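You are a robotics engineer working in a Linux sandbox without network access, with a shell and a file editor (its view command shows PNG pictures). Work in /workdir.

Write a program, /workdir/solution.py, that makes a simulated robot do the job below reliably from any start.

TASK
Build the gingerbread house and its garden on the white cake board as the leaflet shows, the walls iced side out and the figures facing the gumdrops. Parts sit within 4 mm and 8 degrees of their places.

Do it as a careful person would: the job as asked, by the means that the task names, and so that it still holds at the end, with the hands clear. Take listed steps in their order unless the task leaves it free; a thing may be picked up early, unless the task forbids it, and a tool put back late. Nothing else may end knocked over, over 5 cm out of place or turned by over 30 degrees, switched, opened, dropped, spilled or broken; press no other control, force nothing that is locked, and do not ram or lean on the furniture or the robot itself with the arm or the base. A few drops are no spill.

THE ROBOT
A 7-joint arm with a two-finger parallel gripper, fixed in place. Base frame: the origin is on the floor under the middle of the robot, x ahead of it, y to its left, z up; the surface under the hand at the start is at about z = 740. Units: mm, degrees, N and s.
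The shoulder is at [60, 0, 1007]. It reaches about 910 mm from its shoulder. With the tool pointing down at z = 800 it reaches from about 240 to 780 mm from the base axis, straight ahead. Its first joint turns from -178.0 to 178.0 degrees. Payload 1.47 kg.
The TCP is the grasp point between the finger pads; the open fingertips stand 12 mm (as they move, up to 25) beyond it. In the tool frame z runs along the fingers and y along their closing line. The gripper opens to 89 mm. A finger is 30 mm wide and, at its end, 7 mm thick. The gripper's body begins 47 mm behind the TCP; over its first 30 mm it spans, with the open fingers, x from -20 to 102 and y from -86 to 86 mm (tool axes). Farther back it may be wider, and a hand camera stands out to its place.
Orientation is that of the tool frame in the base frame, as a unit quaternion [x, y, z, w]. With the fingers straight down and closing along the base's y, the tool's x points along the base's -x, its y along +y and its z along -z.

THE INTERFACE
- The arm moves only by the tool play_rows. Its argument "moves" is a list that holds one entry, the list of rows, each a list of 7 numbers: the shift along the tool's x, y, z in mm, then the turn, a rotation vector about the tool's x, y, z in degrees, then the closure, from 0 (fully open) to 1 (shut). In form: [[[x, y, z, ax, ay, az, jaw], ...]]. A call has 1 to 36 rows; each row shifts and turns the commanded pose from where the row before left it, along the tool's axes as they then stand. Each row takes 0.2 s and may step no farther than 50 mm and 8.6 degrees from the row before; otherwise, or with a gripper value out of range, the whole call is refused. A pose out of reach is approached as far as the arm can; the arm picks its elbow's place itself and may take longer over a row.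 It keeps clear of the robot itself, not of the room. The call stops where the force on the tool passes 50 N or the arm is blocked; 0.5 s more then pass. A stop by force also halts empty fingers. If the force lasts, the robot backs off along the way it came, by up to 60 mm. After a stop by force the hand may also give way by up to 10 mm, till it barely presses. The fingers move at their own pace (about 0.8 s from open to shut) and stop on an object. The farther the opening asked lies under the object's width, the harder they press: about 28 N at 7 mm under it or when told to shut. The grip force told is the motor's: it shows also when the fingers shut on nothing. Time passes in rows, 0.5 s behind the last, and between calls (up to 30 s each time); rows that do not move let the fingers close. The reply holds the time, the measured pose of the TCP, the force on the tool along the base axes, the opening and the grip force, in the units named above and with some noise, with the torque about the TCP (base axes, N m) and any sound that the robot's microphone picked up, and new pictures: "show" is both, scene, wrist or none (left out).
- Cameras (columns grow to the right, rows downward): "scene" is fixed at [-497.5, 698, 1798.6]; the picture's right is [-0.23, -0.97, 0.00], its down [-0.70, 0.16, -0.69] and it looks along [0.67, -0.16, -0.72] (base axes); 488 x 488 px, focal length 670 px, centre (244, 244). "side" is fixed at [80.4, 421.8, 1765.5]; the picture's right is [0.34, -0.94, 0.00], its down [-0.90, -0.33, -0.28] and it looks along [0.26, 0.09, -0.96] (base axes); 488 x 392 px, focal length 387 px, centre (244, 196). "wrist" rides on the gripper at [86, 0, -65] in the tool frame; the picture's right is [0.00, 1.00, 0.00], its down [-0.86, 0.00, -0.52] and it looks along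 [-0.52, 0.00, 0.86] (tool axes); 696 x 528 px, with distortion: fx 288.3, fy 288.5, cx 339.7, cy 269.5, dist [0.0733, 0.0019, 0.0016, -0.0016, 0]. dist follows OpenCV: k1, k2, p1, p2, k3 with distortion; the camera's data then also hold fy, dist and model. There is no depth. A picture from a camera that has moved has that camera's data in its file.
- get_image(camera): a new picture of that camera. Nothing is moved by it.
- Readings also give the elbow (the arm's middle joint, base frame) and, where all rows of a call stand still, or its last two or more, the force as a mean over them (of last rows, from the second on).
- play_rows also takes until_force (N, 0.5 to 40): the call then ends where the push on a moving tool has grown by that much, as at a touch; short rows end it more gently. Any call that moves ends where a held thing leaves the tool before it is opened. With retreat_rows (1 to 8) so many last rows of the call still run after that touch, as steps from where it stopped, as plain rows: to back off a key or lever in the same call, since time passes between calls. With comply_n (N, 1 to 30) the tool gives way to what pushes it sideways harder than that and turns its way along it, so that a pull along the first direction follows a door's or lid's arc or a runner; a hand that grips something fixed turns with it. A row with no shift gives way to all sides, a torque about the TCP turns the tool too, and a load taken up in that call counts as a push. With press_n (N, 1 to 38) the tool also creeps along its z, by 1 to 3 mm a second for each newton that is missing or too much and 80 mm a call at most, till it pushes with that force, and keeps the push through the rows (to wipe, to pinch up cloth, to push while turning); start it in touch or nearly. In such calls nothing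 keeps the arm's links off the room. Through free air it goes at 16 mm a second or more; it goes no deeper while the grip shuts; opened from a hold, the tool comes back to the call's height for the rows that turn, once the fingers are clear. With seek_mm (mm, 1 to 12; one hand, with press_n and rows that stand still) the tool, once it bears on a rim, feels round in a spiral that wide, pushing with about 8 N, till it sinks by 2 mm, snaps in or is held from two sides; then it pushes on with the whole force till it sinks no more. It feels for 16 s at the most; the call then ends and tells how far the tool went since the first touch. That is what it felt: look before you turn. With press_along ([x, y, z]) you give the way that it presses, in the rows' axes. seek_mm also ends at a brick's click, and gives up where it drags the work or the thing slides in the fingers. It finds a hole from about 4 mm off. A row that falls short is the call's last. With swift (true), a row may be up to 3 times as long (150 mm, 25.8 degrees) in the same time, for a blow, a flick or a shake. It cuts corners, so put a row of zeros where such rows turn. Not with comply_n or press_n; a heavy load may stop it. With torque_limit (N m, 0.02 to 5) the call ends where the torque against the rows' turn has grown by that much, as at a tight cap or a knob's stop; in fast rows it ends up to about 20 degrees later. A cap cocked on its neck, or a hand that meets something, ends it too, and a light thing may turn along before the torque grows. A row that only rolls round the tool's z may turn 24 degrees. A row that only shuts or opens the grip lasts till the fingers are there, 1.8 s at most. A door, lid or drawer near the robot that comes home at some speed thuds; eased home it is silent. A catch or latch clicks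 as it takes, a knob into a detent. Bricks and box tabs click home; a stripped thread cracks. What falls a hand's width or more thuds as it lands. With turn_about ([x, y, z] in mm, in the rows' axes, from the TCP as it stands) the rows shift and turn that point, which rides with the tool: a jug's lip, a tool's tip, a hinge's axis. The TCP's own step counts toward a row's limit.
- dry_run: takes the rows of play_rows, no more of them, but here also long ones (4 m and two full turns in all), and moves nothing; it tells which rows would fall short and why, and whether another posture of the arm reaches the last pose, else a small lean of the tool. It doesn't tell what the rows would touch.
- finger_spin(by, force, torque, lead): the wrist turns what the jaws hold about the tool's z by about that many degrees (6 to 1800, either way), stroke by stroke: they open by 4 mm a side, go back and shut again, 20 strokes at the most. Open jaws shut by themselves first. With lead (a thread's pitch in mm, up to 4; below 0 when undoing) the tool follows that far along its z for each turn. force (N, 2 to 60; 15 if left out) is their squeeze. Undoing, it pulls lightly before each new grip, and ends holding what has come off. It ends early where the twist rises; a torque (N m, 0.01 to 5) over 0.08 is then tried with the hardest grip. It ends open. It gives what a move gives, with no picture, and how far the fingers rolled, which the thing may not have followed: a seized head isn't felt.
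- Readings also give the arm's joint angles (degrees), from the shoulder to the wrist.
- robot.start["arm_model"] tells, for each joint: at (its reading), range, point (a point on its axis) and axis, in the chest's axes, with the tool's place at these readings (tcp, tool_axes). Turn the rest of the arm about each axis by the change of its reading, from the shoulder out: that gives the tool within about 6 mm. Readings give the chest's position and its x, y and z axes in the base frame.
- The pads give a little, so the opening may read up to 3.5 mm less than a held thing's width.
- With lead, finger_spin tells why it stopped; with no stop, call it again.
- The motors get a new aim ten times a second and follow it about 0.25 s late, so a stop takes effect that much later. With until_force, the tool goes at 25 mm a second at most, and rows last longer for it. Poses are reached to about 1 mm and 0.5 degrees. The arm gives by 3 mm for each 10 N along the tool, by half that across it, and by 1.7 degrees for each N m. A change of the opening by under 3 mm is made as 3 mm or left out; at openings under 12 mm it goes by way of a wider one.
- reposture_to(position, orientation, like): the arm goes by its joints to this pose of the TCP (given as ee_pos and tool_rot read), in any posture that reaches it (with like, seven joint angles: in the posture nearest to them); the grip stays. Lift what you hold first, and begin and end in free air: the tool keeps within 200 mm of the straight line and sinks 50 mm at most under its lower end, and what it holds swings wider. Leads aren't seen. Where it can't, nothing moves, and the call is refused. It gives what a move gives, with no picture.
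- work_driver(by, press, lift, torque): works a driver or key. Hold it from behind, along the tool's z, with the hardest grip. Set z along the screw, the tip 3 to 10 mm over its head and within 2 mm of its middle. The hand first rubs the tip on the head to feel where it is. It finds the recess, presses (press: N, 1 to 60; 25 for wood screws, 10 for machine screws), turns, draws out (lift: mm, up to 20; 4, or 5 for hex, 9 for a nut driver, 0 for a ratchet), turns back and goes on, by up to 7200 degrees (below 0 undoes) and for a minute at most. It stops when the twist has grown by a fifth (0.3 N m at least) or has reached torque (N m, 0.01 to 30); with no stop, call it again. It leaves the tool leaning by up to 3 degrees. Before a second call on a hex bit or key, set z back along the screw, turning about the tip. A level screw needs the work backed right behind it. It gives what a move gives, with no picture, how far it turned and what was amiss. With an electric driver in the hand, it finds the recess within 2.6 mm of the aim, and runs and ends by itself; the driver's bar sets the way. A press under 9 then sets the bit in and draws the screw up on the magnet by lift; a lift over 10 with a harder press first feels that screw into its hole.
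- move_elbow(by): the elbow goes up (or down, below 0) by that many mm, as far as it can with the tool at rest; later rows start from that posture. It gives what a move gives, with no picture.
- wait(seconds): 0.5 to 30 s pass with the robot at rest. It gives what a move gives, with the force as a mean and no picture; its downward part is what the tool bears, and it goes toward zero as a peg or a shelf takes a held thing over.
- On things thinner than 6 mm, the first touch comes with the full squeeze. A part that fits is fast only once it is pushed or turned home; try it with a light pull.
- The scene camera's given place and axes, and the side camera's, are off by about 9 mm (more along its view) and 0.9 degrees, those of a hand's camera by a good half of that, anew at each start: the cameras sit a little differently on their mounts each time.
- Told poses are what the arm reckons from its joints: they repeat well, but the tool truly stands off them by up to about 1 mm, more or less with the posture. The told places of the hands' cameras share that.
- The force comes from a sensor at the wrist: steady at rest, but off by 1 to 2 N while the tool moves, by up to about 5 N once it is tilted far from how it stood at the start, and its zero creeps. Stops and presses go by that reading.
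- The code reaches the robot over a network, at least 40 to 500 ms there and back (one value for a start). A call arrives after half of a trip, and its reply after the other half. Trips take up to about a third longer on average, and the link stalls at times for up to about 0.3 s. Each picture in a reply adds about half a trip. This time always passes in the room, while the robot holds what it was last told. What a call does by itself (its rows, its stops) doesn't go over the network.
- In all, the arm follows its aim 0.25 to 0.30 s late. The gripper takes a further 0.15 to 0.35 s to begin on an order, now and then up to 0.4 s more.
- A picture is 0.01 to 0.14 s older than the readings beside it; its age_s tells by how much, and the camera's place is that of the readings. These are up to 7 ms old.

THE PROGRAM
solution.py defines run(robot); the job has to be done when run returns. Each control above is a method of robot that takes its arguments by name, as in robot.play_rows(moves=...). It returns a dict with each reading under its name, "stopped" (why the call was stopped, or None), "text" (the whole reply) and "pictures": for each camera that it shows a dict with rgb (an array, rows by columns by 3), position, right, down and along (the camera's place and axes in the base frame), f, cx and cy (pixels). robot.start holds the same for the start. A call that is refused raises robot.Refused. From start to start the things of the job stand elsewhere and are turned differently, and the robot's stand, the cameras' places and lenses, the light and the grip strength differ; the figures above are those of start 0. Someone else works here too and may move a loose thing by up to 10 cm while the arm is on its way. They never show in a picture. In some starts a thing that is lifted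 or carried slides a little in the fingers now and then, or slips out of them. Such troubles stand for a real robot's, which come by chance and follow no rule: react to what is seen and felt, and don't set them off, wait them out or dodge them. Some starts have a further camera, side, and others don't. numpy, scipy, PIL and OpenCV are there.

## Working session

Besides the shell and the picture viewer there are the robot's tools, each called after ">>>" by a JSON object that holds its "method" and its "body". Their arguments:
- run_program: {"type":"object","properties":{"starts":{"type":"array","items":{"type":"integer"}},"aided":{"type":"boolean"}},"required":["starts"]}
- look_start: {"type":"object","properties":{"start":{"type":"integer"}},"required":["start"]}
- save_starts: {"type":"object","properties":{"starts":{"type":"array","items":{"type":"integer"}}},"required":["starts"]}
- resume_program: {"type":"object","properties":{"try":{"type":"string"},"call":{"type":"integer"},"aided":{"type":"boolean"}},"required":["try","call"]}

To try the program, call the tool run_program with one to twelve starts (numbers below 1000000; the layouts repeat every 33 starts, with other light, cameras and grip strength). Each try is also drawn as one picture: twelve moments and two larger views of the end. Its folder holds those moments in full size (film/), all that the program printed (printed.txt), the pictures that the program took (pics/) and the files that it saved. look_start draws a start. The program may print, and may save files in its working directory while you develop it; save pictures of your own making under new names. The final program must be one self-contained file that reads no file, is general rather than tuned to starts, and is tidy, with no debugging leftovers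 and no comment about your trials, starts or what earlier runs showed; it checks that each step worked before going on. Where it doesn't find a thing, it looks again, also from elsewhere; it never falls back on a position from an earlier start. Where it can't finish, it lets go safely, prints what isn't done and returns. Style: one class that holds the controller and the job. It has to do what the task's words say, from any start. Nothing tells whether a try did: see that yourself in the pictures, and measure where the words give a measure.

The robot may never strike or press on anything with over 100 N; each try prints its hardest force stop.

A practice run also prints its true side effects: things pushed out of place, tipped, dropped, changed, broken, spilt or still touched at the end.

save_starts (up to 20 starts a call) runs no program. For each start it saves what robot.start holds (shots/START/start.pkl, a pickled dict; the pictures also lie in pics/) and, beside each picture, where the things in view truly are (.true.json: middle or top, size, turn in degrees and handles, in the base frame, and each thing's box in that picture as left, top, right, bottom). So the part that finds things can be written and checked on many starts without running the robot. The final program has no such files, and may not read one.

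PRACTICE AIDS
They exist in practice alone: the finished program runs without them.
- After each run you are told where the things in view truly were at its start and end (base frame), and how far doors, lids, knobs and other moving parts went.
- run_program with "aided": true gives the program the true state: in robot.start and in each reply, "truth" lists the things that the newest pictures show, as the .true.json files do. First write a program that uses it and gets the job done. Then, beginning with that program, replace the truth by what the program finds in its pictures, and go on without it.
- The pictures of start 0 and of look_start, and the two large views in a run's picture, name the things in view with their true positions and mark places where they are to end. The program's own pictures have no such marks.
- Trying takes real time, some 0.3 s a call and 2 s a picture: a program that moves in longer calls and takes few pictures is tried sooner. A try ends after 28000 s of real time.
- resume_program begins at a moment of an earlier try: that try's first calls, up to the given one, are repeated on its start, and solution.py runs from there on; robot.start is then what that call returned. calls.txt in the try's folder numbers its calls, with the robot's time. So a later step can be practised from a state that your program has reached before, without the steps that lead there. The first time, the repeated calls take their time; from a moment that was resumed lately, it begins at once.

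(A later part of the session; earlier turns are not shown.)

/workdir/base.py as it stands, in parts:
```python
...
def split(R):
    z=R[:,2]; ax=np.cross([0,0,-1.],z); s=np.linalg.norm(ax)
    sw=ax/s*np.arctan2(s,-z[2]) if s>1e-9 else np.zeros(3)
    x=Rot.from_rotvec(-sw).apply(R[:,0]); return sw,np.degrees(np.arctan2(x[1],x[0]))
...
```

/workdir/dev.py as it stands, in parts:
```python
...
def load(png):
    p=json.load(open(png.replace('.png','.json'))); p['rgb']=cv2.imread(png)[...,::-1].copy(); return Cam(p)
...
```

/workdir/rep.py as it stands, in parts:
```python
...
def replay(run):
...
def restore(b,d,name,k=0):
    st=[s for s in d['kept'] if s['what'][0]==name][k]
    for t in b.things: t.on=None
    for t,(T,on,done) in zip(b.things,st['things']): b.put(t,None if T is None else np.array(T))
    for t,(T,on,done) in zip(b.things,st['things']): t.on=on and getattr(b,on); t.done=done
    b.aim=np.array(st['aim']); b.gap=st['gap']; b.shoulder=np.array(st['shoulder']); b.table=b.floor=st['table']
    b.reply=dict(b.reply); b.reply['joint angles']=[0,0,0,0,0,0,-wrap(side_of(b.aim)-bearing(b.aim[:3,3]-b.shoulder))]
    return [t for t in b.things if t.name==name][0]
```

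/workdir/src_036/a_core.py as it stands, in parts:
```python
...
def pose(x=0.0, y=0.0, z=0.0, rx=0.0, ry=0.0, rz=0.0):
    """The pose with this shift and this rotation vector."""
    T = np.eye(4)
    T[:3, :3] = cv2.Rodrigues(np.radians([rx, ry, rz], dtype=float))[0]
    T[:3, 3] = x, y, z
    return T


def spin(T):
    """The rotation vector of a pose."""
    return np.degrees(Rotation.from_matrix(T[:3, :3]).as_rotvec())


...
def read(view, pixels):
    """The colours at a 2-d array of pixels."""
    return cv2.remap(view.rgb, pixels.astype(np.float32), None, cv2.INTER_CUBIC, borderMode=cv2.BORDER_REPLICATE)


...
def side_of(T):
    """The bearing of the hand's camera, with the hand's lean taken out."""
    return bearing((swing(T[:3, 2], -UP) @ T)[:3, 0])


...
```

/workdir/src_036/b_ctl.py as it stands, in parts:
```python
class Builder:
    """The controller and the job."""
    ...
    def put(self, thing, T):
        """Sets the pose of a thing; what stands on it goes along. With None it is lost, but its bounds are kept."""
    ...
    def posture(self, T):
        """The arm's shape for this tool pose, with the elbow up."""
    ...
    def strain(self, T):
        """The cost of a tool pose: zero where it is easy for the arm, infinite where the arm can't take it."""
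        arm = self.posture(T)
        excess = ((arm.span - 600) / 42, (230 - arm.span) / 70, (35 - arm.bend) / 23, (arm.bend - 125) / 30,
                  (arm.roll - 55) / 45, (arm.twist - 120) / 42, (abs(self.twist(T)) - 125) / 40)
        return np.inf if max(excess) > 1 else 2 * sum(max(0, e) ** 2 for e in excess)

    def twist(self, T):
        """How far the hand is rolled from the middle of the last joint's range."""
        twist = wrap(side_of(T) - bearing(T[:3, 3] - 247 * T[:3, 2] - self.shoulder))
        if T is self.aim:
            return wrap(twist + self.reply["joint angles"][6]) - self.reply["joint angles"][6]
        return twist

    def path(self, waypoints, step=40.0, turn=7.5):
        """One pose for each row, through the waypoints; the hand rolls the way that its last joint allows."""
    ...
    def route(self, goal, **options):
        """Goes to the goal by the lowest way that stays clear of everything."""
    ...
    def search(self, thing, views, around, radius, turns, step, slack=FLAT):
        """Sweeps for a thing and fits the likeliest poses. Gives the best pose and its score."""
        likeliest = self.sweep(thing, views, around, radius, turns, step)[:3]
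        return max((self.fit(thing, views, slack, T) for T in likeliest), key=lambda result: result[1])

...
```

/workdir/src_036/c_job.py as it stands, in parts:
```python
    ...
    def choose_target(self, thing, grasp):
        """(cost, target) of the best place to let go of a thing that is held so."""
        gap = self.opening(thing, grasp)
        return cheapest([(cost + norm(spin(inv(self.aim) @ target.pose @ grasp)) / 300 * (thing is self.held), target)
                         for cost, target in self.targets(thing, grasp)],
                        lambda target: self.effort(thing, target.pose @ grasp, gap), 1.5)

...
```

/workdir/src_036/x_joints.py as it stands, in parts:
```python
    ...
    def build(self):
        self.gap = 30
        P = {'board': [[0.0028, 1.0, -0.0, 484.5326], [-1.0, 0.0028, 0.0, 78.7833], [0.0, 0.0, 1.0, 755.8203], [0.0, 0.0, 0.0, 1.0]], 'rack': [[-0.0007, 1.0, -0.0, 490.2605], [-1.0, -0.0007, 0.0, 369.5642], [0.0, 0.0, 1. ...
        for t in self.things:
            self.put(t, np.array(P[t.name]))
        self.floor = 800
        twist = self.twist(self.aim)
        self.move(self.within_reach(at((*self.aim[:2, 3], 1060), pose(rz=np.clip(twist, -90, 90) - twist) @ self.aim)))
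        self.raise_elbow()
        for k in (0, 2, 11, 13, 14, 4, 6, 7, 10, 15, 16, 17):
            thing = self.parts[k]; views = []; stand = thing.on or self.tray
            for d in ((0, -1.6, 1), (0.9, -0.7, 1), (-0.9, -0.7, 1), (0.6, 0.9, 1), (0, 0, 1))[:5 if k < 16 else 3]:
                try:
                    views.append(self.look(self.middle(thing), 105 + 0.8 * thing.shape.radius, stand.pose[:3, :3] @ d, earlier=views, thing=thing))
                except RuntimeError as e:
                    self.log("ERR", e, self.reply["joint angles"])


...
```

View /workdir/v/a.png

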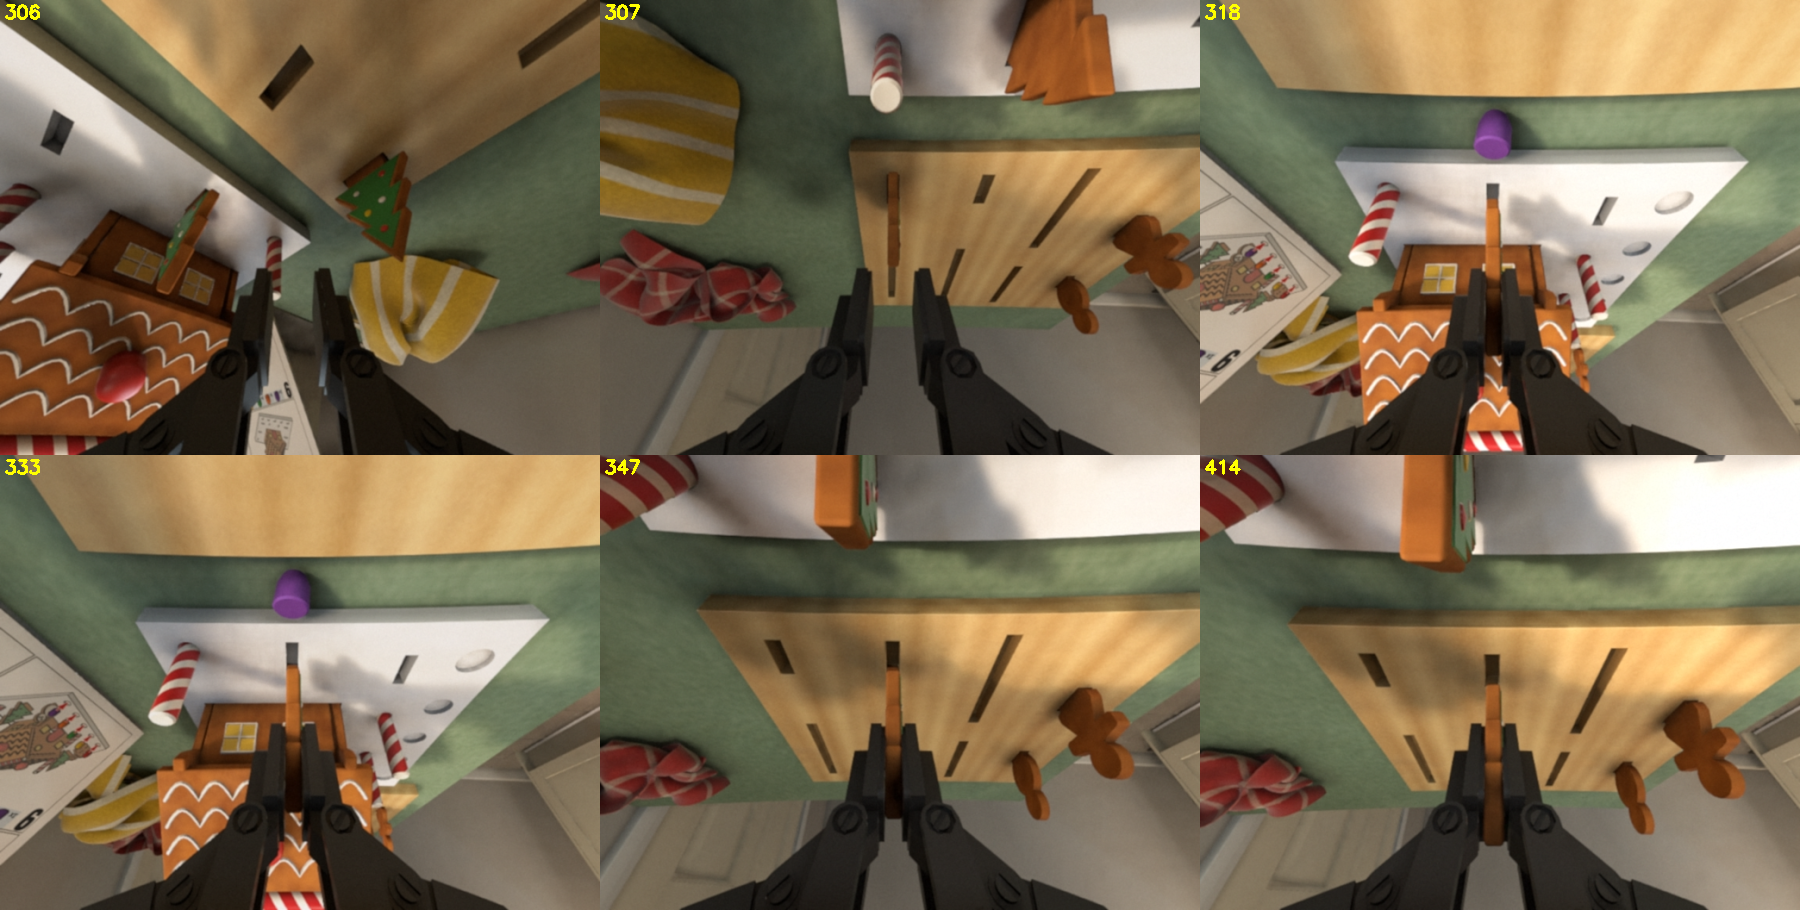

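```bash
cd /workdir && sed -n 1,4p runs/036_start117/calls.txt; sed -n 260,312p runs/036_start117/calls.txt | awk '{printf "%s:%s ",$1,$2}'; echo; python - <<'E'
import pickle,numpy as np
np.set_printoptions(suppress=True,precision=2,linewidth=200)
d=pickle.load(open('runs/036_start117/dump.pkl','rb'))
for t in d['trail']:
    if t[0] in (273,274,279,280,282,286,288,295,301,365): print(t[0],t[1],t[2][:3,3],(t[2]@t[8]@[0,0,39.4,1])[:3],t[4],t[5],t[6])
E
cat > solution.py <<'E'
def run(robot):
    print(robot.start["ee_pos"], robot.start["tool_rot"])
    for cam in ("wrist", "scene"):
        r = robot.get_image(camera=cam)
        t = r["truth"]
        t = t["things"] if isinstance(t, dict) else t
        for x in t:
            if "tree" in x["name"]: print(cam, x)
E
```

```text
1 5.0 s play_rows
2 8.2 s play_rows
3 11.1 s play_rows
4 14.1 s play_rows
260:608.6 261:610.8 262:613.5 263:620.8 264:628.7 265:630.4 266:631.7 267:632.8 268:636.1 269:637.3 270:638.6 271:640.1 272:641.5 273:643.2 274:647.8 275:650.1 276:651.3 277:652.4 278:653.5 279:656.0 280:659.4 281:660.6 282:662.2 283:664.1 284:665.6 285:667.0 286:671.4 287:673.1 288:674.5 289:676.5 290:677.6 291:678.7 292:681.2 293:685.4 294:686.6 295:688.1 296:690.1 297:691.6 298:695.6 299:699.9 300:701.6 301:703.0 302:704.7 303:705.9 304:707.0 305:708.1 306:710.6 307:714.5 308:715.5 309:717.2 310:719.1 311:720.6 312:722.0 
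273 643.2 [296.9 685.1 831.8] [293.9  687.56 798.83] [-0.5, 0.9, 0.0] 2.6 7.3
274 647.8 [467.5 430.4 839.7] [464.61 433.16 806.74] [-0.4, 1.0, 0.0] 2.7 7.3
279 656.0 [474.6 423.3 825.6] [467.82 429.9  793.78] [-0.5, 1.0, 0.0] 2.8 7.3
280 659.4 [471.5 425.1 823.7] [467.98 428.62 790.88] [-0.5, 0.8, 0.1] 2.6 6.6
282 662.2 [471.5 426.  822.6] [468.38 429.08 789.69] [-0.5, 0.9, 0.1] 3.2 6.6
286 671.4 [450.5 412.7 826.7] [447.8  415.38 793.72] [-0.5, 1.0, 0.1] 2.7 7.3
288 674.5 [467.9 428.9 838.1] [465.36 431.5  806.96] [-0.2, 1.0, -0.1] 3.1 7.3
295 688.1 [471.  427.4 820.4] [468.24 430.1  789.29] [-0.1, 1.0, 0.0] 2.3 6.6
301 703.0 [247.8 635.7 836.5] [245.18 638.28 807.59] [0.3, 0.9, -0.3] 2.9 6.6
365 829.5 [248.1 634.8 826.2] [245.45 637.45 807.17] [0.3, 0.9, 0.0] 3.0 6.6
```

>>> {"method": "resume_program", "body": {"try": "036_start117", "call": 274, "aided": true}}

```text
start 117: the program ran to its end; ended at 649 s after 2 calls; force stops 0; side effects: gh tree0 is still touched; picture: runs/037_start117/film.png
truly, at the start (base frame, mm): slotted cake board middle [375.0, 488.0, 748.0], turned -45.0 degrees; back gable middle [200.0, 783.0, 804.0], turned -45.0 degrees; door gable middle [151.0, 733.0, 804.0], turned -45.0 degrees; gingerbread wall middle [86.0, 699.0, 779.0], turned -45.0 degrees; gingerbread wall middle [176.0, 609.0, 779.0], turned -45.0 degrees; gingerbread tree middle [295.0, 688.0, 786.0], turned -45.0 degrees; gingerbread tree middle [245.0, 639.0, 786.0], turned -45.0 degrees; gingerbread man middle [120.0, 573.0, 779.0], turned -45.0 degrees; gingerbread snowman middle [50.0, 643.0, 780.0], turned -45.0 degrees; roof slab middle [632.0, 355.0, 767.0], turned 127.0 degrees; roof slab middle [539.0, 298.0, 767.0], turned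 -45.0 degrees; long candy stick middle [487.0, 247.0, 768.0], turned 45.0 degrees; short candy stick middle [707.0, 276.0, 775.0], turned 135.0 degrees; short candy stick middle [673.0, 242.0, 775.0], turned 135.0 degrees; short candy stick middle [639.0, 208.0, 775.0], turned 135.0 degrees; short candy stick middle [605.0, 174.0, 775.0], turned 135.0 degrees
truly, at the end (base frame, mm): slotted cake board middle [375.0, 488.0, 748.0], turned -45.0 degrees; back gable middle [438.0, 552.0, 804.0], turned 135.0 degrees; door gable middle [368.0, 481.0, 804.0], turned -45.0 degrees; gingerbread wall middle [440.0, 481.0, 779.0], turned 45.0 degrees; gingerbread wall middle [366.0, 552.0, 779.0], turned -135.0 degrees; gingerbread tree middle [465.0, 433.0, 808.0], turned -45.0 degrees; gingerbread tree middle [320.0, 578.0, 786.0], turned -45.0 degrees; gingerbread man middle [120.0, 573.0, 779.0], turned -45.0 degrees; gingerbread snowman middle [50.0, 643.0, 780.0], turned -45.0 degrees; roof slab middle [375.0, 545.0, 844.0], turned -134.0 degrees; roof slab middle [432.0, 488.0, 844.0], turned 46.0 degrees; long candy stick middle [404.0, 517.0, 869.0], turned -44.0 degrees; short candy stick middle [364.0, 426.0, 776.0], turned 105.0 degrees; short candy stick middle [313.0, 476.0, 776.0], turned 150.0 degrees; short candy stick middle [514.0, 473.0, 776.0], turned 165.0 degrees; short candy stick middle [359.0, 628.0, 776.0], turned -120.0 degrees
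[467.6, 430.3, 839.9] [0.91, -0.376, -0.163, -0.065]
wrist {'name': 'gingerbread tree', 'centre': [465.0, 433.0, 808.0], 'size': [48.0, 7.0, 80.0], 'yaw': -45.0, 'tilt': 0, 'foot_top_z': [768.0, 848.0]}
wrist {'name': 'gingerbread tree', 'centre': [320.0, 578.0, 786.0], 'size': [48.0, 7.0, 80.0], 'yaw': -45.0, 'tilt': 0, 'foot_top_z': [746.0, 826.0]}
scene {'name': 'gingerbread tree', 'centre': [465.0, 433.0, 808.0], 'size': [48.0, 7.0, 80.0], 'yaw': -45.0, 'tilt': 0, 'foot_top_z': [768.0, 848.0]}
scene {'name': 'gingerbread tree', 'centre': [320.0, 578.0, 786.0], 'size': [48.0, 7.0, 80.0], 'yaw': -45.0, 'tilt': 0, 'foot_top_z': [746.0, 826.0]}
```

>>> {"method": "resume_program", "body": {"try": "036_start117", "call": 288, "aided": true}}

```text
start 117: the program ran to its end; ended at 675 s after 2 calls; force stops 0; side effects: gh tree0 is still touched; picture: runs/038_start117/film.png
truly, at the start (base frame, mm): slotted cake board middle [375.0, 488.0, 748.0], turned -45.0 degrees; back gable middle [200.0, 783.0, 804.0], turned -45.0 degrees; door gable middle [151.0, 733.0, 804.0], turned -45.0 degrees; gingerbread wall middle [86.0, 699.0, 779.0], turned -45.0 degrees; gingerbread wall middle [176.0, 609.0, 779.0], turned -45.0 degrees; gingerbread tree middle [295.0, 688.0, 786.0], turned -45.0 degrees; gingerbread tree middle [245.0, 639.0, 786.0], turned -45.0 degrees; gingerbread man middle [120.0, 573.0, 779.0], turned -45.0 degrees; gingerbread snowman middle [50.0, 643.0, 780.0], turned -45.0 degrees; roof slab middle [632.0, 355.0, 767.0], turned 127.0 degrees; roof slab middle [539.0, 298.0, 767.0], turned -45.0 degrees; long candy stick middle [487.0, 247.0, 768.0], turned 45.0 degrees; short candy stick middle [707.0, 276.0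, 775.0], turned 135.0 degrees; short candy stick middle [673.0, 242.0, 775.0], turned 135.0 degrees; short candy stick middle [639.0, 208.0, 775.0], turned 135.0 degrees; short candy stick middle [605.0, 174.0, 775.0], turned 135.0 degrees
truly, at the end (base frame, mm): slotted cake board middle [375.0, 488.0, 748.0], turned -45.0 degrees; back gable middle [438.0, 552.0, 804.0], turned 135.0 degrees; door gable middle [368.0, 481.0, 804.0], turned -45.0 degrees; gingerbread wall middle [440.0, 481.0, 779.0], turned 45.0 degrees; gingerbread wall middle [366.0, 552.0, 779.0], turned -135.0 degrees; gingerbread tree middle [465.0, 432.0, 809.0], turned -45.0 degrees; gingerbread tree middle [320.0, 578.0, 786.0], turned -45.0 degrees; gingerbread man middle [120.0, 573.0, 779.0], turned -45.0 degrees; gingerbread snowman middle [50.0, 643.0, 780.0], turned -45.0 degrees; roof slab middle [375.0, 545.0, 844.0], turned -134.0 degrees; roof slab middle [432.0, 488.0, 844.0], turned 46.0 degrees; long candy stick middle [404.0, 517.0, 869.0], turned -44.0 degrees; short candy stick middle [364.0, 426.0, 776.0], turned 105.0 degrees; short candy stick middle [313.0, 476.0, 776.0], turned 150.0 degrees; short candy stick middle [514.0, 473.0, 776.0], turned 165.0 degrees; short candy stick middle [359.0, 628.0, 776.0], turned -120.0 degrees
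[467.8, 429.1, 838.2] [0.909, -0.38, -0.157, -0.066]
wrist {'name': 'gingerbread tree', 'centre': [465.0, 432.0, 809.0], 'size': [48.0, 7.0, 80.0], 'yaw': -46.0, 'tilt': 9, 'foot_top_z': [765.0, 852.0]}
wrist {'name': 'gingerbread tree', 'centre': [320.0, 578.0, 786.0], 'size': [48.0, 7.0, 80.0], 'yaw': -45.0, 'tilt': 0, 'foot_top_z': [746.0, 826.0]}
scene {'name': 'gingerbread tree', 'centre': [465.0, 432.0, 809.0], 'size': [48.0, 7.0, 80.0], 'yaw': -46.0, 'tilt': 9, 'foot_top_z': [765.0, 852.0]}
scene {'name': 'gingerbread tree', 'centre': [320.0, 578.0, 786.0], 'size': [48.0, 7.0, 80.0], 'yaw': -45.0, 'tilt': 0, 'foot_top_z': [746.0, 826.0]}
```

```bash
cd /workdir && cat > solution.py <<'E'
def run(robot):
    print(robot.start["ee_pos"], robot.start["tool_rot"])
    r = robot.get_image(camera="wrist")
    t = r["truth"]
    t = t["things"] if isinstance(t, dict) else t
    for x in t:
        if "tree" in x["name"]: print(x)
E
python - <<'E'
exec(open('rep.py').read())
d=pickle.load(open('runs/036_start117/dump.pkl','rb'))
B=d['things']['board']; G=B@pose(103,25,-10)
for t in d['trail']:
    if 274<=t[0]<=295:
        D=inv(G)@t[2]@t[8]; print(t[0],t[1],D[:3,3],spin(D),'mid',(t[2]@t[8]@[0,0,40,1])[:3],t[4],t[5],t[6],t[3])
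E
```

```text
274 647.8 [-1.32 -0.07 20.82] [-0.14  0.37  0.13] mid [464.62 433.16 807.34] [-0.4, 1.0, 0.0] 2.7 7.3 [20.6, 35.1, 23.8, 94.8, 8.2, 54.5, 80.6]
275 650.1 [-3.19 -0.71 14.65] [-0.19 10.01  0.13] mid [467.6  429.32 800.57] [-0.8, 1.5, 0.4] 2.7 7.3 [14.2, 39.0, 27.2, 93.1, 15.3, 56.8, 72.6]
276 651.3 [-2.56 -0.5  13.65] [-0.19 10.01  0.13] mid [468.2  429.02 799.57] [-0.3, 1.3, 0.0] 2.9 7.3 [14.2, 39.1, 27.2, 93.1, 15.3, 56.8, 72.6]
277 652.4 [-2.93 -0.76 14.48] [ 0.43 10.42 -0.39] mid [467.63 428.57 800.34] [-0.3, 1.1, -0.2] 2.2 7.3 [13.6, 38.5, 27.6, 94.2, 16.2, 55.8, 72.0]
278 653.5 [-3.35 -0.28 13.76] [-0.17 10.02  0.24] mid [467.8  429.73 799.67] [-0.6, 1.5, -0.1] 3.0 7.3 [14.4, 39.2, 27.2, 92.9, 15.2, 56.9, 72.5]
279 656.0 [-3.35 -0.14  8.46] [-0.17 10.02  0.24] mid [467.9  429.83 794.37] [-0.5, 1.0, 0.0] 2.8 7.3 [14.5, 39.7, 27.0, 93.1, 15.2, 56.4, 72.3]
280 659.4 [ 3.08 -0.81  4.98] [-0.02  2.09 -0.18] mid [467.99 428.61 791.48] [-0.5, 0.8, 0.1] 2.6 6.6 [19.4, 36.7, 23.8, 95.5, 10.0, 52.8, 78.2]
281 660.6 [ 3.92 -0.05  4.25] [-0.03  1.82 -0.13] mid [469.   428.69 790.76] [-0.4, 0.7, 0.6] 2.8 6.6 [19.6, 36.7, 23.6, 95.4, 9.8, 52.7, 78.4]
282 662.2 [ 3.75 -0.2   3.78] [-0.02  1.05  0.28] mid [468.39 429.07 790.29] [-0.5, 0.9, 0.1] 3.2 6.6 [20.2, 36.7, 23.3, 95.2, 9.0, 52.9, 78.7]
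283 664.1 [ 3.49 -0.13 44.09] [-0.08  1.15  0.18] mid [468.33 429.29 830.6 ] [-0.1, 0.8, -0.2] 2.6 6.6 [19.9, 33.2, 23.7, 93.7, 9.7, 57.6, 79.6]
284 665.6 [ 3.63 -0.14 58.28] [0.09 1.09 0.26] mid [468.31 429.13 844.8 ] [-0.1, 0.7, -0.3] 3.1 7.3 [19.7, 32.0, 23.8, 93.0, 10.0, 59.4, 80.0]
285 667.0 [ -0.07 -24.81  24.6 ] [-0.03  0.05  0.  ] mid [447.8  414.88 811.12] [-0.3, 0.9, -0.3] 3.3 7.3 [19.5, 30.0, 23.7, 102.0, 10.5, 52.2, 78.9]
286 671.4 [ -0.42 -24.45   7.8 ] [-0.03  0.05  0.  ] mid [447.8  415.38 794.32] [-0.5, 1.0, 0.1] 2.7 7.3 [19.9, 31.7, 23.4, 102.4, 10.3, 50.3, 78.5]
287 673.1 [  0.07 -24.38  23.56] [-0.03  0.05  0.  ] mid [448.2  415.08 810.08] [-0.4, 1.3, -0.1] 2.8 7.3 [19.7, 30.3, 23.5, 102.0, 10.6, 52.0, 78.8]
288 674.5 [ 0.82 -0.59 21.04] [ 0.04 -0.27 -0.38] mid [465.36 431.5  807.56] [-0.2, 1.0, -0.1] 3.1 7.3 [21.7, 34.4, 22.4, 95.8, 8.9, 53.4, 80.7]
289 676.5 [-4.43  0.57 15.72] [ 0.13  9.77 -0.03] mid [467.35 431.05 801.66] [-0.7, 1.1, 0.0] 2.6 6.6 [15.3, 38.6, 26.1, 93.4, 16.2, 56.4, 72.3]
290 677.6 [-4.23  0.43 14.4 ] [ 0.01  9.72 -0.12] mid [467.43 430.89 800.35] [-0.5, 1.1, -0.2] 3.1 6.6 [15.4, 38.7, 26.0, 93.5, 16.2, 56.2, 72.3]
291 678.7 [-4.21  0.27 15.13] [ 0.45 10.17 -0.13] mid [467.33 430.32 801.03] [-0.4, 1.3, -0.1] 2.4 6.6 [15.0, 38.5, 26.3, 94.0, 16.6, 55.8, 71.7]
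292 681.2 [-4.14  0.19  9.18] [ 0.4  10.   -0.08] mid [467.27 430.34 795.1 ] [-0.1, 1.2, 0.2] 3.2 6.6 [15.1, 39.0, 26.1, 94.1, 16.6, 55.3, 71.5]
293 685.4 [4.53 0.76 4.76] [ 0.05  0.1  -0.17] mid [469.11 429.64 791.28] [0.1, 0.4, 2.2] 3.4 7.3 [21.8, 36.3, 21.7, 95.4, 9.2, 52.4, 79.2]
294 686.6 [3.84 0.51 3.76] [-0.09  0.14 -0.1 ] mid [468.54 430.   790.29] [0.1, 0.6, 0.5] 2.5 6.6 [21.9, 36.5, 21.7, 95.4, 9.2, 52.3, 79.3]
295 688.1 [3.56 0.37 3.36] [-0.09  0.14 -0.1 ] mid [468.24 430.1  789.89] [-0.1, 1.0, 0.0] 2.3 6.6 [21.9, 36.4, 21.7, 95.5, 9.2, 52.2, 79.3]
```

>>> {"method": "resume_program", "body": {"try": "036_start117", "call": 280, "aided": true}}

```text
start 117: the program ran to its end; ended at 660 s after 1 calls; force stops 0; side effects: gh tree0 is still touched; picture: runs/039_start117/film.png
truly, at the start (base frame, mm): slotted cake board middle [375.0, 488.0, 748.0], turned -45.0 degrees; back gable middle [200.0, 783.0, 804.0], turned -45.0 degrees; door gable middle [151.0, 733.0, 804.0], turned -45.0 degrees; gingerbread wall middle [86.0, 699.0, 779.0], turned -45.0 degrees; gingerbread wall middle [176.0, 609.0, 779.0], turned -45.0 degrees; gingerbread tree middle [295.0, 688.0, 786.0], turned -45.0 degrees; gingerbread tree middle [245.0, 639.0, 786.0], turned -45.0 degrees; gingerbread man middle [120.0, 573.0, 779.0], turned -45.0 degrees; gingerbread snowman middle [50.0, 643.0, 780.0], turned -45.0 degrees; roof slab middle [632.0, 355.0, 767.0], turned 127.0 degrees; roof slab middle [539.0, 298.0, 767.0], turned -45.0 degrees; long candy stick middle [487.0, 247.0, 768.0], turned 45.0 degrees; short candy stick middle [707.0, 276.0, 775.0], turned 135.0 degrees; short candy stick middle [673.0, 242.0, 775.0], turned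 135.0 degrees; short candy stick middle [639.0, 208.0, 775.0], turned 135.0 degrees; short candy stick middle [605.0, 174.0, 775.0], turned 135.0 degrees
truly, at the end (base frame, mm): slotted cake board middle [375.0, 488.0, 748.0], turned -45.0 degrees; back gable middle [438.0, 552.0, 804.0], turned 135.0 degrees; door gable middle [368.0, 481.0, 804.0], turned -45.0 degrees; gingerbread wall middle [440.0, 481.0, 779.0], turned 45.0 degrees; gingerbread wall middle [366.0, 552.0, 779.0], turned -135.0 degrees; gingerbread tree middle [468.0, 430.0, 793.0], turned -45.0 degrees; gingerbread tree middle [320.0, 578.0, 786.0], turned -45.0 degrees; gingerbread man middle [120.0, 573.0, 779.0], turned -45.0 degrees; gingerbread snowman middle [50.0, 643.0, 780.0], turned -45.0 degrees; roof slab middle [375.0, 545.0, 844.0], turned -134.0 degrees; roof slab middle [432.0, 488.0, 844.0], turned 46.0 degrees; long candy stick middle [404.0, 517.0, 869.0], turned -44.0 degrees; short candy stick middle [364.0, 426.0, 776.0], turned 105.0 degrees; short candy stick middle [313.0, 476.0, 776.0], turned 150.0 degrees; short candy stick middle [514.0, 473.0, 776.0], turned 165.0 degrees; short candy stick middle [359.0, 628.0, 776.0], turned -120.0 degrees
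[471.4, 425.2, 824.0] [0.906, -0.377, -0.176, -0.073]
{'name': 'gingerbread tree', 'centre': [468.0, 430.0, 793.0], 'size': [48.0, 7.0, 80.0], 'yaw': -45.0, 'tilt': 11, 'foot_top_z': [750.0, 837.0]}
{'name': 'gingerbread tree', 'centre': [320.0, 578.0, 786.0], 'size': [48.0, 7.0, 80.0], 'yaw': -45.0, 'tilt': 0, 'foot_top_z': [746.0, 826.0]}
```

>>> {"method": "resume_program", "body": {"try": "036_start117", "call": 282, "aided": true}}

```text
start 117: the program ran to its end; ended at 663 s after 1 calls; force stops 0; side effects: gh tree0 is still touched; picture: runs/040_start117/film.png
truly, at the start (base frame, mm): slotted cake board middle [375.0, 488.0, 748.0], turned -45.0 degrees; back gable middle [200.0, 783.0, 804.0], turned -45.0 degrees; door gable middle [151.0, 733.0, 804.0], turned -45.0 degrees; gingerbread wall middle [86.0, 699.0, 779.0], turned -45.0 degrees; gingerbread wall middle [176.0, 609.0, 779.0], turned -45.0 degrees; gingerbread tree middle [295.0, 688.0, 786.0], turned -45.0 degrees; gingerbread tree middle [245.0, 639.0, 786.0], turned -45.0 degrees; gingerbread man middle [120.0, 573.0, 779.0], turned -45.0 degrees; gingerbread snowman middle [50.0, 643.0, 780.0], turned -45.0 degrees; roof slab middle [632.0, 355.0, 767.0], turned 127.0 degrees; roof slab middle [539.0, 298.0, 767.0], turned -45.0 degrees; long candy stick middle [487.0, 247.0, 768.0], turned 45.0 degrees; short candy stick middle [707.0, 276.0, 775.0], turned 135.0 degrees; short candy stick middle [673.0, 242.0, 775.0], turned 135.0 degrees; short candy stick middle [639.0, 208.0, 775.0], turned 135.0 degrees; short candy stick middle [605.0, 174.0, 775.0], turned 135.0 degrees
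truly, at the end (base frame, mm): slotted cake board middle [375.0, 488.0, 748.0], turned -45.0 degrees; back gable middle [438.0, 552.0, 804.0], turned 135.0 degrees; door gable middle [368.0, 481.0, 804.0], turned -45.0 degrees; gingerbread wall middle [440.0, 481.0, 779.0], turned 45.0 degrees; gingerbread wall middle [366.0, 552.0, 779.0], turned -135.0 degrees; gingerbread tree middle [468.0, 430.0, 794.0], turned -45.0 degrees; gingerbread tree middle [320.0, 578.0, 786.0], turned -45.0 degrees; gingerbread man middle [120.0, 573.0, 779.0], turned -45.0 degrees; gingerbread snowman middle [50.0, 643.0, 780.0], turned -45.0 degrees; roof slab middle [375.0, 545.0, 844.0], turned -134.0 degrees; roof slab middle [432.0, 488.0, 844.0], turned 46.0 degrees; long candy stick middle [404.0, 517.0, 869.0], turned -44.0 degrees; short candy stick middle [364.0, 426.0, 776.0], turned 105.0 degrees; short candy stick middle [313.0, 476.0, 776.0], turned 150.0 degrees; short candy stick middle [514.0, 473.0, 776.0], turned 165.0 degrees; short candy stick middle [359.0, 628.0, 776.0], turned -120.0 degrees
[471.4, 426.2, 823.0] [0.909, -0.374, -0.169, -0.069]
{'name': 'gingerbread tree', 'centre': [468.0, 430.0, 794.0], 'size': [48.0, 7.0, 80.0], 'yaw': -45.0, 'tilt': 11, 'foot_top_z': [750.0, 838.0]}
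{'name': 'gingerbread tree', 'centre': [320.0, 578.0, 786.0], 'size': [48.0, 7.0, 80.0], 'yaw': -45.0, 'tilt': 0, 'foot_top_z': [746.0, 826.0]}
```

```bash
cd /workdir && python - <<'E'
import glob,re,collections
C=collections.Counter(); bad=[]
for f in sorted(glob.glob('runs/02[6-9]*/log.txt')+glob.glob('runs/03*/log.txt')):
    cur=None; ep=[]
    for l in open(f):
        m=re.search(r'== (.*) (\d+)$',l)
        if m: cur=m.group(1); k=int(m.group(2))
        if cur and any(w in cur for w in('tree','man','gable','wall')):
            kind=cur.split()[-1]
            if 'slid in' in l: C[kind,k>0,l.split('slid in')[1].split()[0]]+=1
            if 'ERROR' in l or 'squared' in l or 'LOST' in l or 'slid in False' in l: 
                if '117' not in f: print(f.split('/')[1],cur,k,l.strip()[:110])
print(sorted(C.items()))
E
```

```text
026_start60 right tree 0 [304 638s]   slid in False [ 3.31 -0.21  5.85] [-0.2, -1.0, 0.1]
026_start67 back gable 0 [55 150s]   slid in False [ 1.65 -0.33  4.4 ] [0.0, -0.2, -0.2]
028_start50 left tree 0 [262 660s]   slid in False [-2.13 -0.28  5.5 ] [0.3, -0.1, 0.0]
028_start95 back gable 0 [53 186s]   slid in False [2.18 0.01 5.  ] [-0.2, 0.7, -0.1]
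029_start124 right tree 0 [277 664s]   slid in False [2.41 0.   5.52] [0.5, -0.3, 0.3]
029_start86 left tree 0 [246 614s]   slid in False [-2.89  0.28  5.11] [0.5, 0.0, 0.4]
031_start157 back gable 0 [55 152s] ERROR it does not go home ['  File "solution.py", line 1559, in deliver', '  File "solution.py", lin
031_start157 back gable 1 [59 160s]   squared [ 0.2  -0.09  2.04] [24. 66.  0.]
031_start85 snowman 0 [360 945s] ERROR it does not go in ['  File "solution.py", line 1559, in deliver', '  File "solution.py", line
031_start85 snowman 1 [364 958s]   squared [-0.27 -0.2  -1.5 ] [100. -26.   0.]
031_start85 snowman 1 [377 982s] ERROR it does not go in ['  File "solution.py", line 1559, in deliver', '  File "solution.py", line
031_start85 snowman 2 [381 994s]   squared [-0.98 -1.13  0.18] [ -50. -116.    0.]
031_start89 back gable 0 [50 149s] ERROR it caught on the way down ['  File "solution.py", line 1559, in deliver', '  File "solution.py
031_start89 back gable 1 [54 157s]   squared [ 0.15  0.28 -1.14] [24. 66.  0.]
031_start89 left tree 0 [273 634s] ERROR it caught on the way down ['  File "solution.py", line 1559, in deliver', '  File "solution.p
031_start89 left tree 1 [277 643s]   squared [ 0.41 -0.04 -1.28] [-103.    1.    0.]
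031_start89 left tree 1 [289 660s] ERROR it does not go in ['  File "solution.py", line 1559, in deliver', '  File "solution.py", line
031_start89 left tree 2 [293 669s]   squared [0.14 0.1  0.67] [92. 51. -0.]
031_start89 left tree 2 [308 688s] ERROR it does not go in ['  File "solution.py", line 1559, in deliver', '  File "solution.py", line
031_start89 left tree 3 [312 697s]   squared [-0.32  0.59 -0.17] [92. 51. -0.]
031_start89 right tree 0 [354 796s] ERROR it caught on the way down ['  File "solution.py", line 1559, in deliver', '  File "solution.p
031_start89 right tree 1 [358 805s]   squared [-1.48  0.4  -1.03] [103.   1.  -0.]
031_start90 snowman 0 [355 798s]   slid in False [1.2  0.66 6.02] [0.4, 0.7, 0.3]
035_start103 back gable 0 [56 145s]   slid in False [-1.6   0.35  4.67] [0.1, -0.3, -0.3]
[(('gable', False, 'False'), 3), (('gable', False, 'True'), 124), (('gable', True, 'True'), 5), (('man', False, 'True'), 56), (('snowman', False, 'False'), 1), (('snowman', False, 'True'), 54), (('snowman', True, 'True'), 2), (('tree', False, 'False'), 5), (('tree', False, 'True'), 107), (('tree', True, 'False'), 6), (('tree', True, 'True'), 4)]
```

```bash
cd /workdir && python - <<'E'
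exec(open('rep.py').read())
d=pickle.load(open('runs/036_start119/dump.pkl','rb'))
for t in d['trail']:
    if 424<=t[0]<=448 or t[0]>466:
        print(t[0],t[1],t[2][:3,3].round(),'side',round(side_of(t[2])),'z',t[2][:3,2],t[3])
E
grep -c "meet the robot" runs/0[23]*/log.txt | grep -v ":0"; grep -h "unwind" runs/036*/log.txt | head -40
```

```text
424 1023.3 [277. 319. 788.] side 90 z [-0.   -0.01 -1.  ] [63.2, 4.5, -7.2, 146.1, 0.7, 29.8, -34.5]
425 1024.6 [277. 319. 788.] side 90 z [-0.   -0.01 -1.  ] [63.2, 4.4, -7.2, 146.1, 0.7, 29.8, -34.4]
426 1026.9 [277. 319. 782.] side 90 z [-0.   -0.01 -1.  ] [63.1, 5.4, -7.1, 146.2, 0.9, 28.8, -34.6]
427 1028.4 [277. 319. 782.] side 90 z [-0.   -0.01 -1.  ] [63.1, 5.4, -7.1, 146.2, 0.9, 28.8, -34.6]
428 1030.8 [276. 318. 837.] side 90 z [-0.   -0.01 -1.  ] [62.5, -3.4, -6.7, 144.6, -1.0, 39.1, -33.2]
429 1034.1 [281. 269. 814.] side 150 z [ 0.22 -0.13 -0.97] [61.5, -6.1, -5.1, 153.1, -27.3, 35.2, -70.9]
430 1039.3 [764. 155. 826.] side 150 z [ 0.22 -0.13 -0.97] [27.6, 53.6, -20.3, 66.7, 6.9, 51.3, -137.3]
431 1044.3 [719. 169. 804.] side 30 z [ 0. -0. -1.] [34.2, 58.4, -35.2, 63.6, 31.9, 67.0, -30.1]
432 1048.0 [777. 200. 827.] side 50 z [ 0.46  0.54 -0.71] [16.8, 47.4, -6.6, 82.9, 72.9, 30.4, -95.3]
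433 1049.3 [777. 200. 815.] side 50 z [ 0.46  0.54 -0.71] [16.3, 48.5, -5.7, 82.7, 74.0, 29.7, -96.9]
434 1052.9 [776. 200. 772.] side 50 z [ 0.46  0.54 -0.71] [14.8, 53.5, -3.2, 80.4, 77.2, 27.7, -101.7]
435 1054.2 [776. 200. 772.] side 50 z [ 0.46  0.54 -0.71] [14.8, 53.5, -3.2, 80.4, 77.2, 27.7, -101.7]
436 1055.8 [776. 200. 772.] side 50 z [ 0.46  0.54 -0.71] [14.8, 53.5, -3.2, 80.4, 77.2, 27.7, -101.7]
437 1057.3 [777. 200. 772.] side 50 z [ 0.46  0.54 -0.71] [14.8, 53.5, -3.2, 80.3, 77.1, 27.7, -101.6]
438 1058.8 [777. 200. 772.] side 50 z [ 0.46  0.54 -0.71] [14.8, 53.5, -3.2, 80.3, 77.1, 27.7, -101.6]
439 1060.5 [777. 200. 787.] side 50 z [ 0.46  0.54 -0.71] [15.1, 51.8, -3.8, 81.2, 75.8, 28.2, -100.0]
440 1064.4 [422. 263. 869.] side 1 z [ 0.64 -0.   -0.76] [141.2, 47.8, -84.0, 149.6, 65.3, 11.7, 4.1]
441 1067.0 [422. 263. 908.] side 1 z [ 0.64 -0.   -0.77] [148.4, 46.9, -95.7, 150.7, 50.3, 16.3, 12.9]
442 1068.7 [422. 263. 922.] side 1 z [ 0.64 -0.   -0.77] [150.2, 48.4, -99.1, 150.3, 49.0, 19.2, 12.9]
443 1071.2 [ 432.  270. 1039.] side -16 z [ 0.  0. -1.] [124.6, 29.9, -105.1, 107.9, 29.1, 81.6, 28.5]
444 1074.7 [ 342.  281. 1039.] side -15 z [ 0.52 -0.14 -0.84] [126.8, 107.8, -133.7, 130.0, 67.5, 102.6, 9.5]
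445 1077.0 [ 341.  280. 1079.] side -15 z [ 0.52 -0.14 -0.84] [122.8, 103.0, -138.6, 124.6, 64.3, 104.9, 7.7]
446 1078.8 [ 341.  280. 1094.] side -15 z [ 0.52 -0.14 -0.84] [122.0, 100.8, -139.8, 122.5, 63.0, 105.2, 7.5]
447 1081.2 [ 386.  325. 1040.] side -34 z [-0.  0. -1.] [105.9, 79.6, -124.8, 102.2, 70.0, 120.7, 29.3]
448 1083.7 [ 331.  297. 1040.] side -21 z [ 0.5  -0.13 -0.86] [126.0, 107.7, -135.1, 127.4, 68.2, 105.9, 17.1]
467 1125.5 [ 360.  349. 1039.] side -42 z [ 0. -0. -1.] [108.4, 82.4, -126.7, 101.9, 72.1, 123.4, 40.2]
468 1128.2 [ 323.  305. 1040.] side -24 z [ 0.49 -0.13 -0.86] [125.3, 108.8, -136.4, 126.0, 68.5, 108.4, 20.5]
469 1130.5 [ 323.  305. 1080.] side -24 z [ 0.49 -0.13 -0.86] [123.1, 102.4, -139.6, 120.6, 64.4, 108.8, 19.4]
470 1132.6 [ 360.  348. 1039.] side -42 z [ 0. -0. -1.] [108.7, 82.0, -126.6, 102.2, 71.9, 123.1, 40.2]
471 1136.1 [568. 155. 860.] side 14 z [ 0. -0. -1.] [79.0, 85.1, -100.9, 105.2, 82.3, 99.2, -41.6]
472 1139.8 [567. 155. 860.] side 14 z [ 0. -0. -1.] [50.3, 22.6, -36.5, 111.2, 17.0, 51.5, -9.1]
473 1145.5 [568. 155. 793.] side 14 z [ 0. -0. -1.] [46.7, 29.5, -31.8, 113.3, 22.3, 43.2, -12.6]
474 1147.0 [568. 155. 793.] side 14 z [ 0. -0. -1.] [46.7, 29.5, -31.8, 113.3, 22.3, 43.2, -12.6]
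475 1149.6 [ 500.  135. 1039.] side 14 z [ 0.  0. -1.] [54.3, -4.8, -35.8, 109.4, -2.9, 74.5, 5.1]
runs/036_start119/log.txt:8
[2 7s] unwind [84.6, -10.6, -66.9, 105.6, -9.8, 78.9, -82.1]
[402 881s] unwind [151.0, 18.7, -106.0, 108.5, 18.1, 77.6, 84.2]
[191 511s] unwind [64.3, -9.4, -63.3, 109.0, -8.8, 75.2, 2.5]
[418 983s] unwind [22.3, -4.7, 38.3, 109.0, 3.0, 74.8, 37.4]
[5 18s] unwind [18.6, -5.1, -43.8, 105.7, -3.8, 78.3, -30.0]
[113 282s] unwind [59.8, -6.3, -51.1, 109.2, -5.3, 74.6, 70.4]
[301 646s] unwind [-71.6, -13.3, 71.9, 108.4, 12.9, 76.2, 47.9]
[369 796s] unwind [61.8, -4.9, -41.2, 108.9, -3.6, 74.8, -97.2]
[405 875s] unwind [101.4, -11.2, -68.0, 108.8, -11.0, 75.6, -91.2]
[512 1117s] unwind [48.4, -5.0, -40.1, 109.2, -3.4, 74.6, 59.7]
[528 1155s] unwind [-56.4, -5.2, 45.4, 108.9, 3.6, 74.9, -103.1]
[276 707s] unwind [-4.8, -16.5, 72.8, 108.7, 16.0, 76.8, 87.1]
[6 22s] unwind [13.6, -8.5, 61.1, 109.1, 8.1, 75.1, 50.6]
[288 654s] unwind [8.4, -9.1, 64.2, 108.9, 8.3, 75.3, 93.1]
[2 7s] unwind [82.8, -10.9, -67.2, 105.6, -10.3, 78.9, -81.7]
[7 27s] unwind [-12.4, -7.7, 59.2, 109.2, 6.8, 74.7, 18.8]
[109 296s] unwind [55.4, -6.1, -47.0, 109.4, -4.4, 74.7, 61.1]
[239 603s] unwind [-42.2, -7.2, 58.4, 108.9, 6.0, 75.0, 62.8]
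[302 758s] unwind [96.6, -9.2, -61.0, 109.4, -8.5, 74.9, -93.4]
[443 1071s] unwind [124.6, 29.9, -105.1, 107.9, 29.1, 81.6, 28.5]
[447 1081s] unwind [105.9, 79.6, -124.8, 102.2, 70.0, 120.7, 29.3]
[451 1090s] unwind [107.0, 81.6, -126.3, 101.8, 71.6, 123.0, 36.1]
[455 1099s] unwind [107.1, 82.8, -127.2, 101.9, 72.8, 124.4, 38.4]
[459 1108s] unwind [107.8, 82.8, -127.1, 101.8, 72.3, 123.9, 39.5]
[463 1116s] unwind [107.5, 83.4, -127.7, 101.9, 73.1, 124.6, 39.7]
[467 1126s] unwind [108.4, 82.4, -126.7, 101.9, 72.1, 123.4, 40.2]
[470 1133s] unwind [108.7, 82.0, -126.6, 102.2, 71.9, 123.1, 40.2]
[6 22s] unwind [-32.5, -12.4, 69.2, 109.0, 11.9, 75.6, 40.3]
[16 57s] unwind [46.1, -20.7, -75.3, 107.9, -20.3, 78.6, 76.4]
[293 713s] unwind [75.2, -7.0, -53.6, 109.4, -5.9, 74.7, -95.2]
[335 806s] unwind [18.1, -9.5, -63.0, 109.2, -8.5, 75.0, -57.9]
```

```bash
cd /workdir && grep -h -A1 "unwind \[151\|unwind \[101.4\|unwind \[96.6" runs/036*/log.txt | cut -c1-200; echo; for f in runs/0[23]*/log.txt; do a=$(grep -c "unwind " $f); b=$(grep -c "unwound" $f); [ $a != $b ] && echo $f $a $b; done; cat > t60.py <<'E'
exec(open('rep.py').read())
Builder.log=lambda s,*a: print(*a)
b,d,view=replay('036_start119'); g=restore(b,d,'orange gumdrop',0)
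tr={t[0]:t for t in d['trail']}
b.held=g; b.hold=tr[439][8]; b.aim=tr[439][2]; b.reply['joint angles']=tr[439][3]; b.due=g; b.gap=15.7; b.put(g,b.aim@b.hold)
c,t=b.choose_target(g,inv(b.hold)); T=t.pose@inv(b.hold); a=b.posture(T)
print(c,T[:3,3],T[:3,2],'span',a.span,'bend',a.bend,'roll',a.roll,'twist',a.twist,b.twist(T),'strain',b.strain(T),a.hub,a.wrist,a.elbow)
b.move=lambda *w,**o: [print(P[:3,3].round(),round(side_of(P)),[round(x) for x in ((a:=b.posture(P)).span,a.bend,a.roll,a.twist)],round(b.strain(P),1)) for P in b.path(w)]
b.route(pose(z=22)@T)
print('440',[round(x) for x in ((a:=b.posture(tr[440][2])).span,a.bend,a.roll,a.twist)])
# statistics of all visited poses
R=[]
for f in glob.glob('runs/03[16]*/dump.pkl')+glob.glob('runs/029*/dump.pkl'):
    D=pickle.load(open(f,'rb')); b.shoulder=np.array(D['kept'][0]['shoulder'])
    for t in D['trail']:
        if t[7] and 'gumdrop' in t[7] and t[2][2,3]<800:
            a=b.posture(t[2]); R.append((a.span,a.bend,a.roll,t[3][3],t[3][5],t[3][2],b.strain(t[2])))
R=np.array(R); print(np.percentile(R,[0,1,5,25,50,95,100],axis=0))
print(np.unique(R[np.argsort(R[:,0])[:150]].round(),axis=0)[::4])
E
python t60.py
```

```text
[402 881s] unwind [151.0, 18.7, -106.0, 108.5, 18.1, 77.6, 84.2]
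[402 884s] unwound [53.8, -3.8, 0.7, 109.2, 0.0, 74.6, 98.5] []
--
[405 875s] unwind [101.4, -11.2, -68.0, 108.8, -11.0, 75.6, -91.2]
[405 878s] unwound [30.7, -3.8, -2.9, 109.3, -0.6, 74.5, -99.8] []
--
[302 758s] unwind [96.6, -9.2, -61.0, 109.4, -8.5, 74.9, -93.4]
[302 760s] unwound [33.4, -3.9, -2.0, 109.3, -0.4, 74.5, -99.6] []

runs/020_start2/log.txt 0 2
runs/023_start34/log.txt 13 6
runs/036_start119/log.txt 8 0  File "/workdir/t60.py", line 8
    b.move=lambda *w,**o: [print(P[:3,3].round(),round(side_of(P)),[round(x) for x in ((a:=b.posture(P)).span,a.bend,a.roll,a.twist)],round(b.strain(P),1)) for P in b.path(w)]
                                                                                        ^^^^^^^^^^^^^^^
SyntaxError: assignment expression cannot be used in a comprehension iterable expression
```

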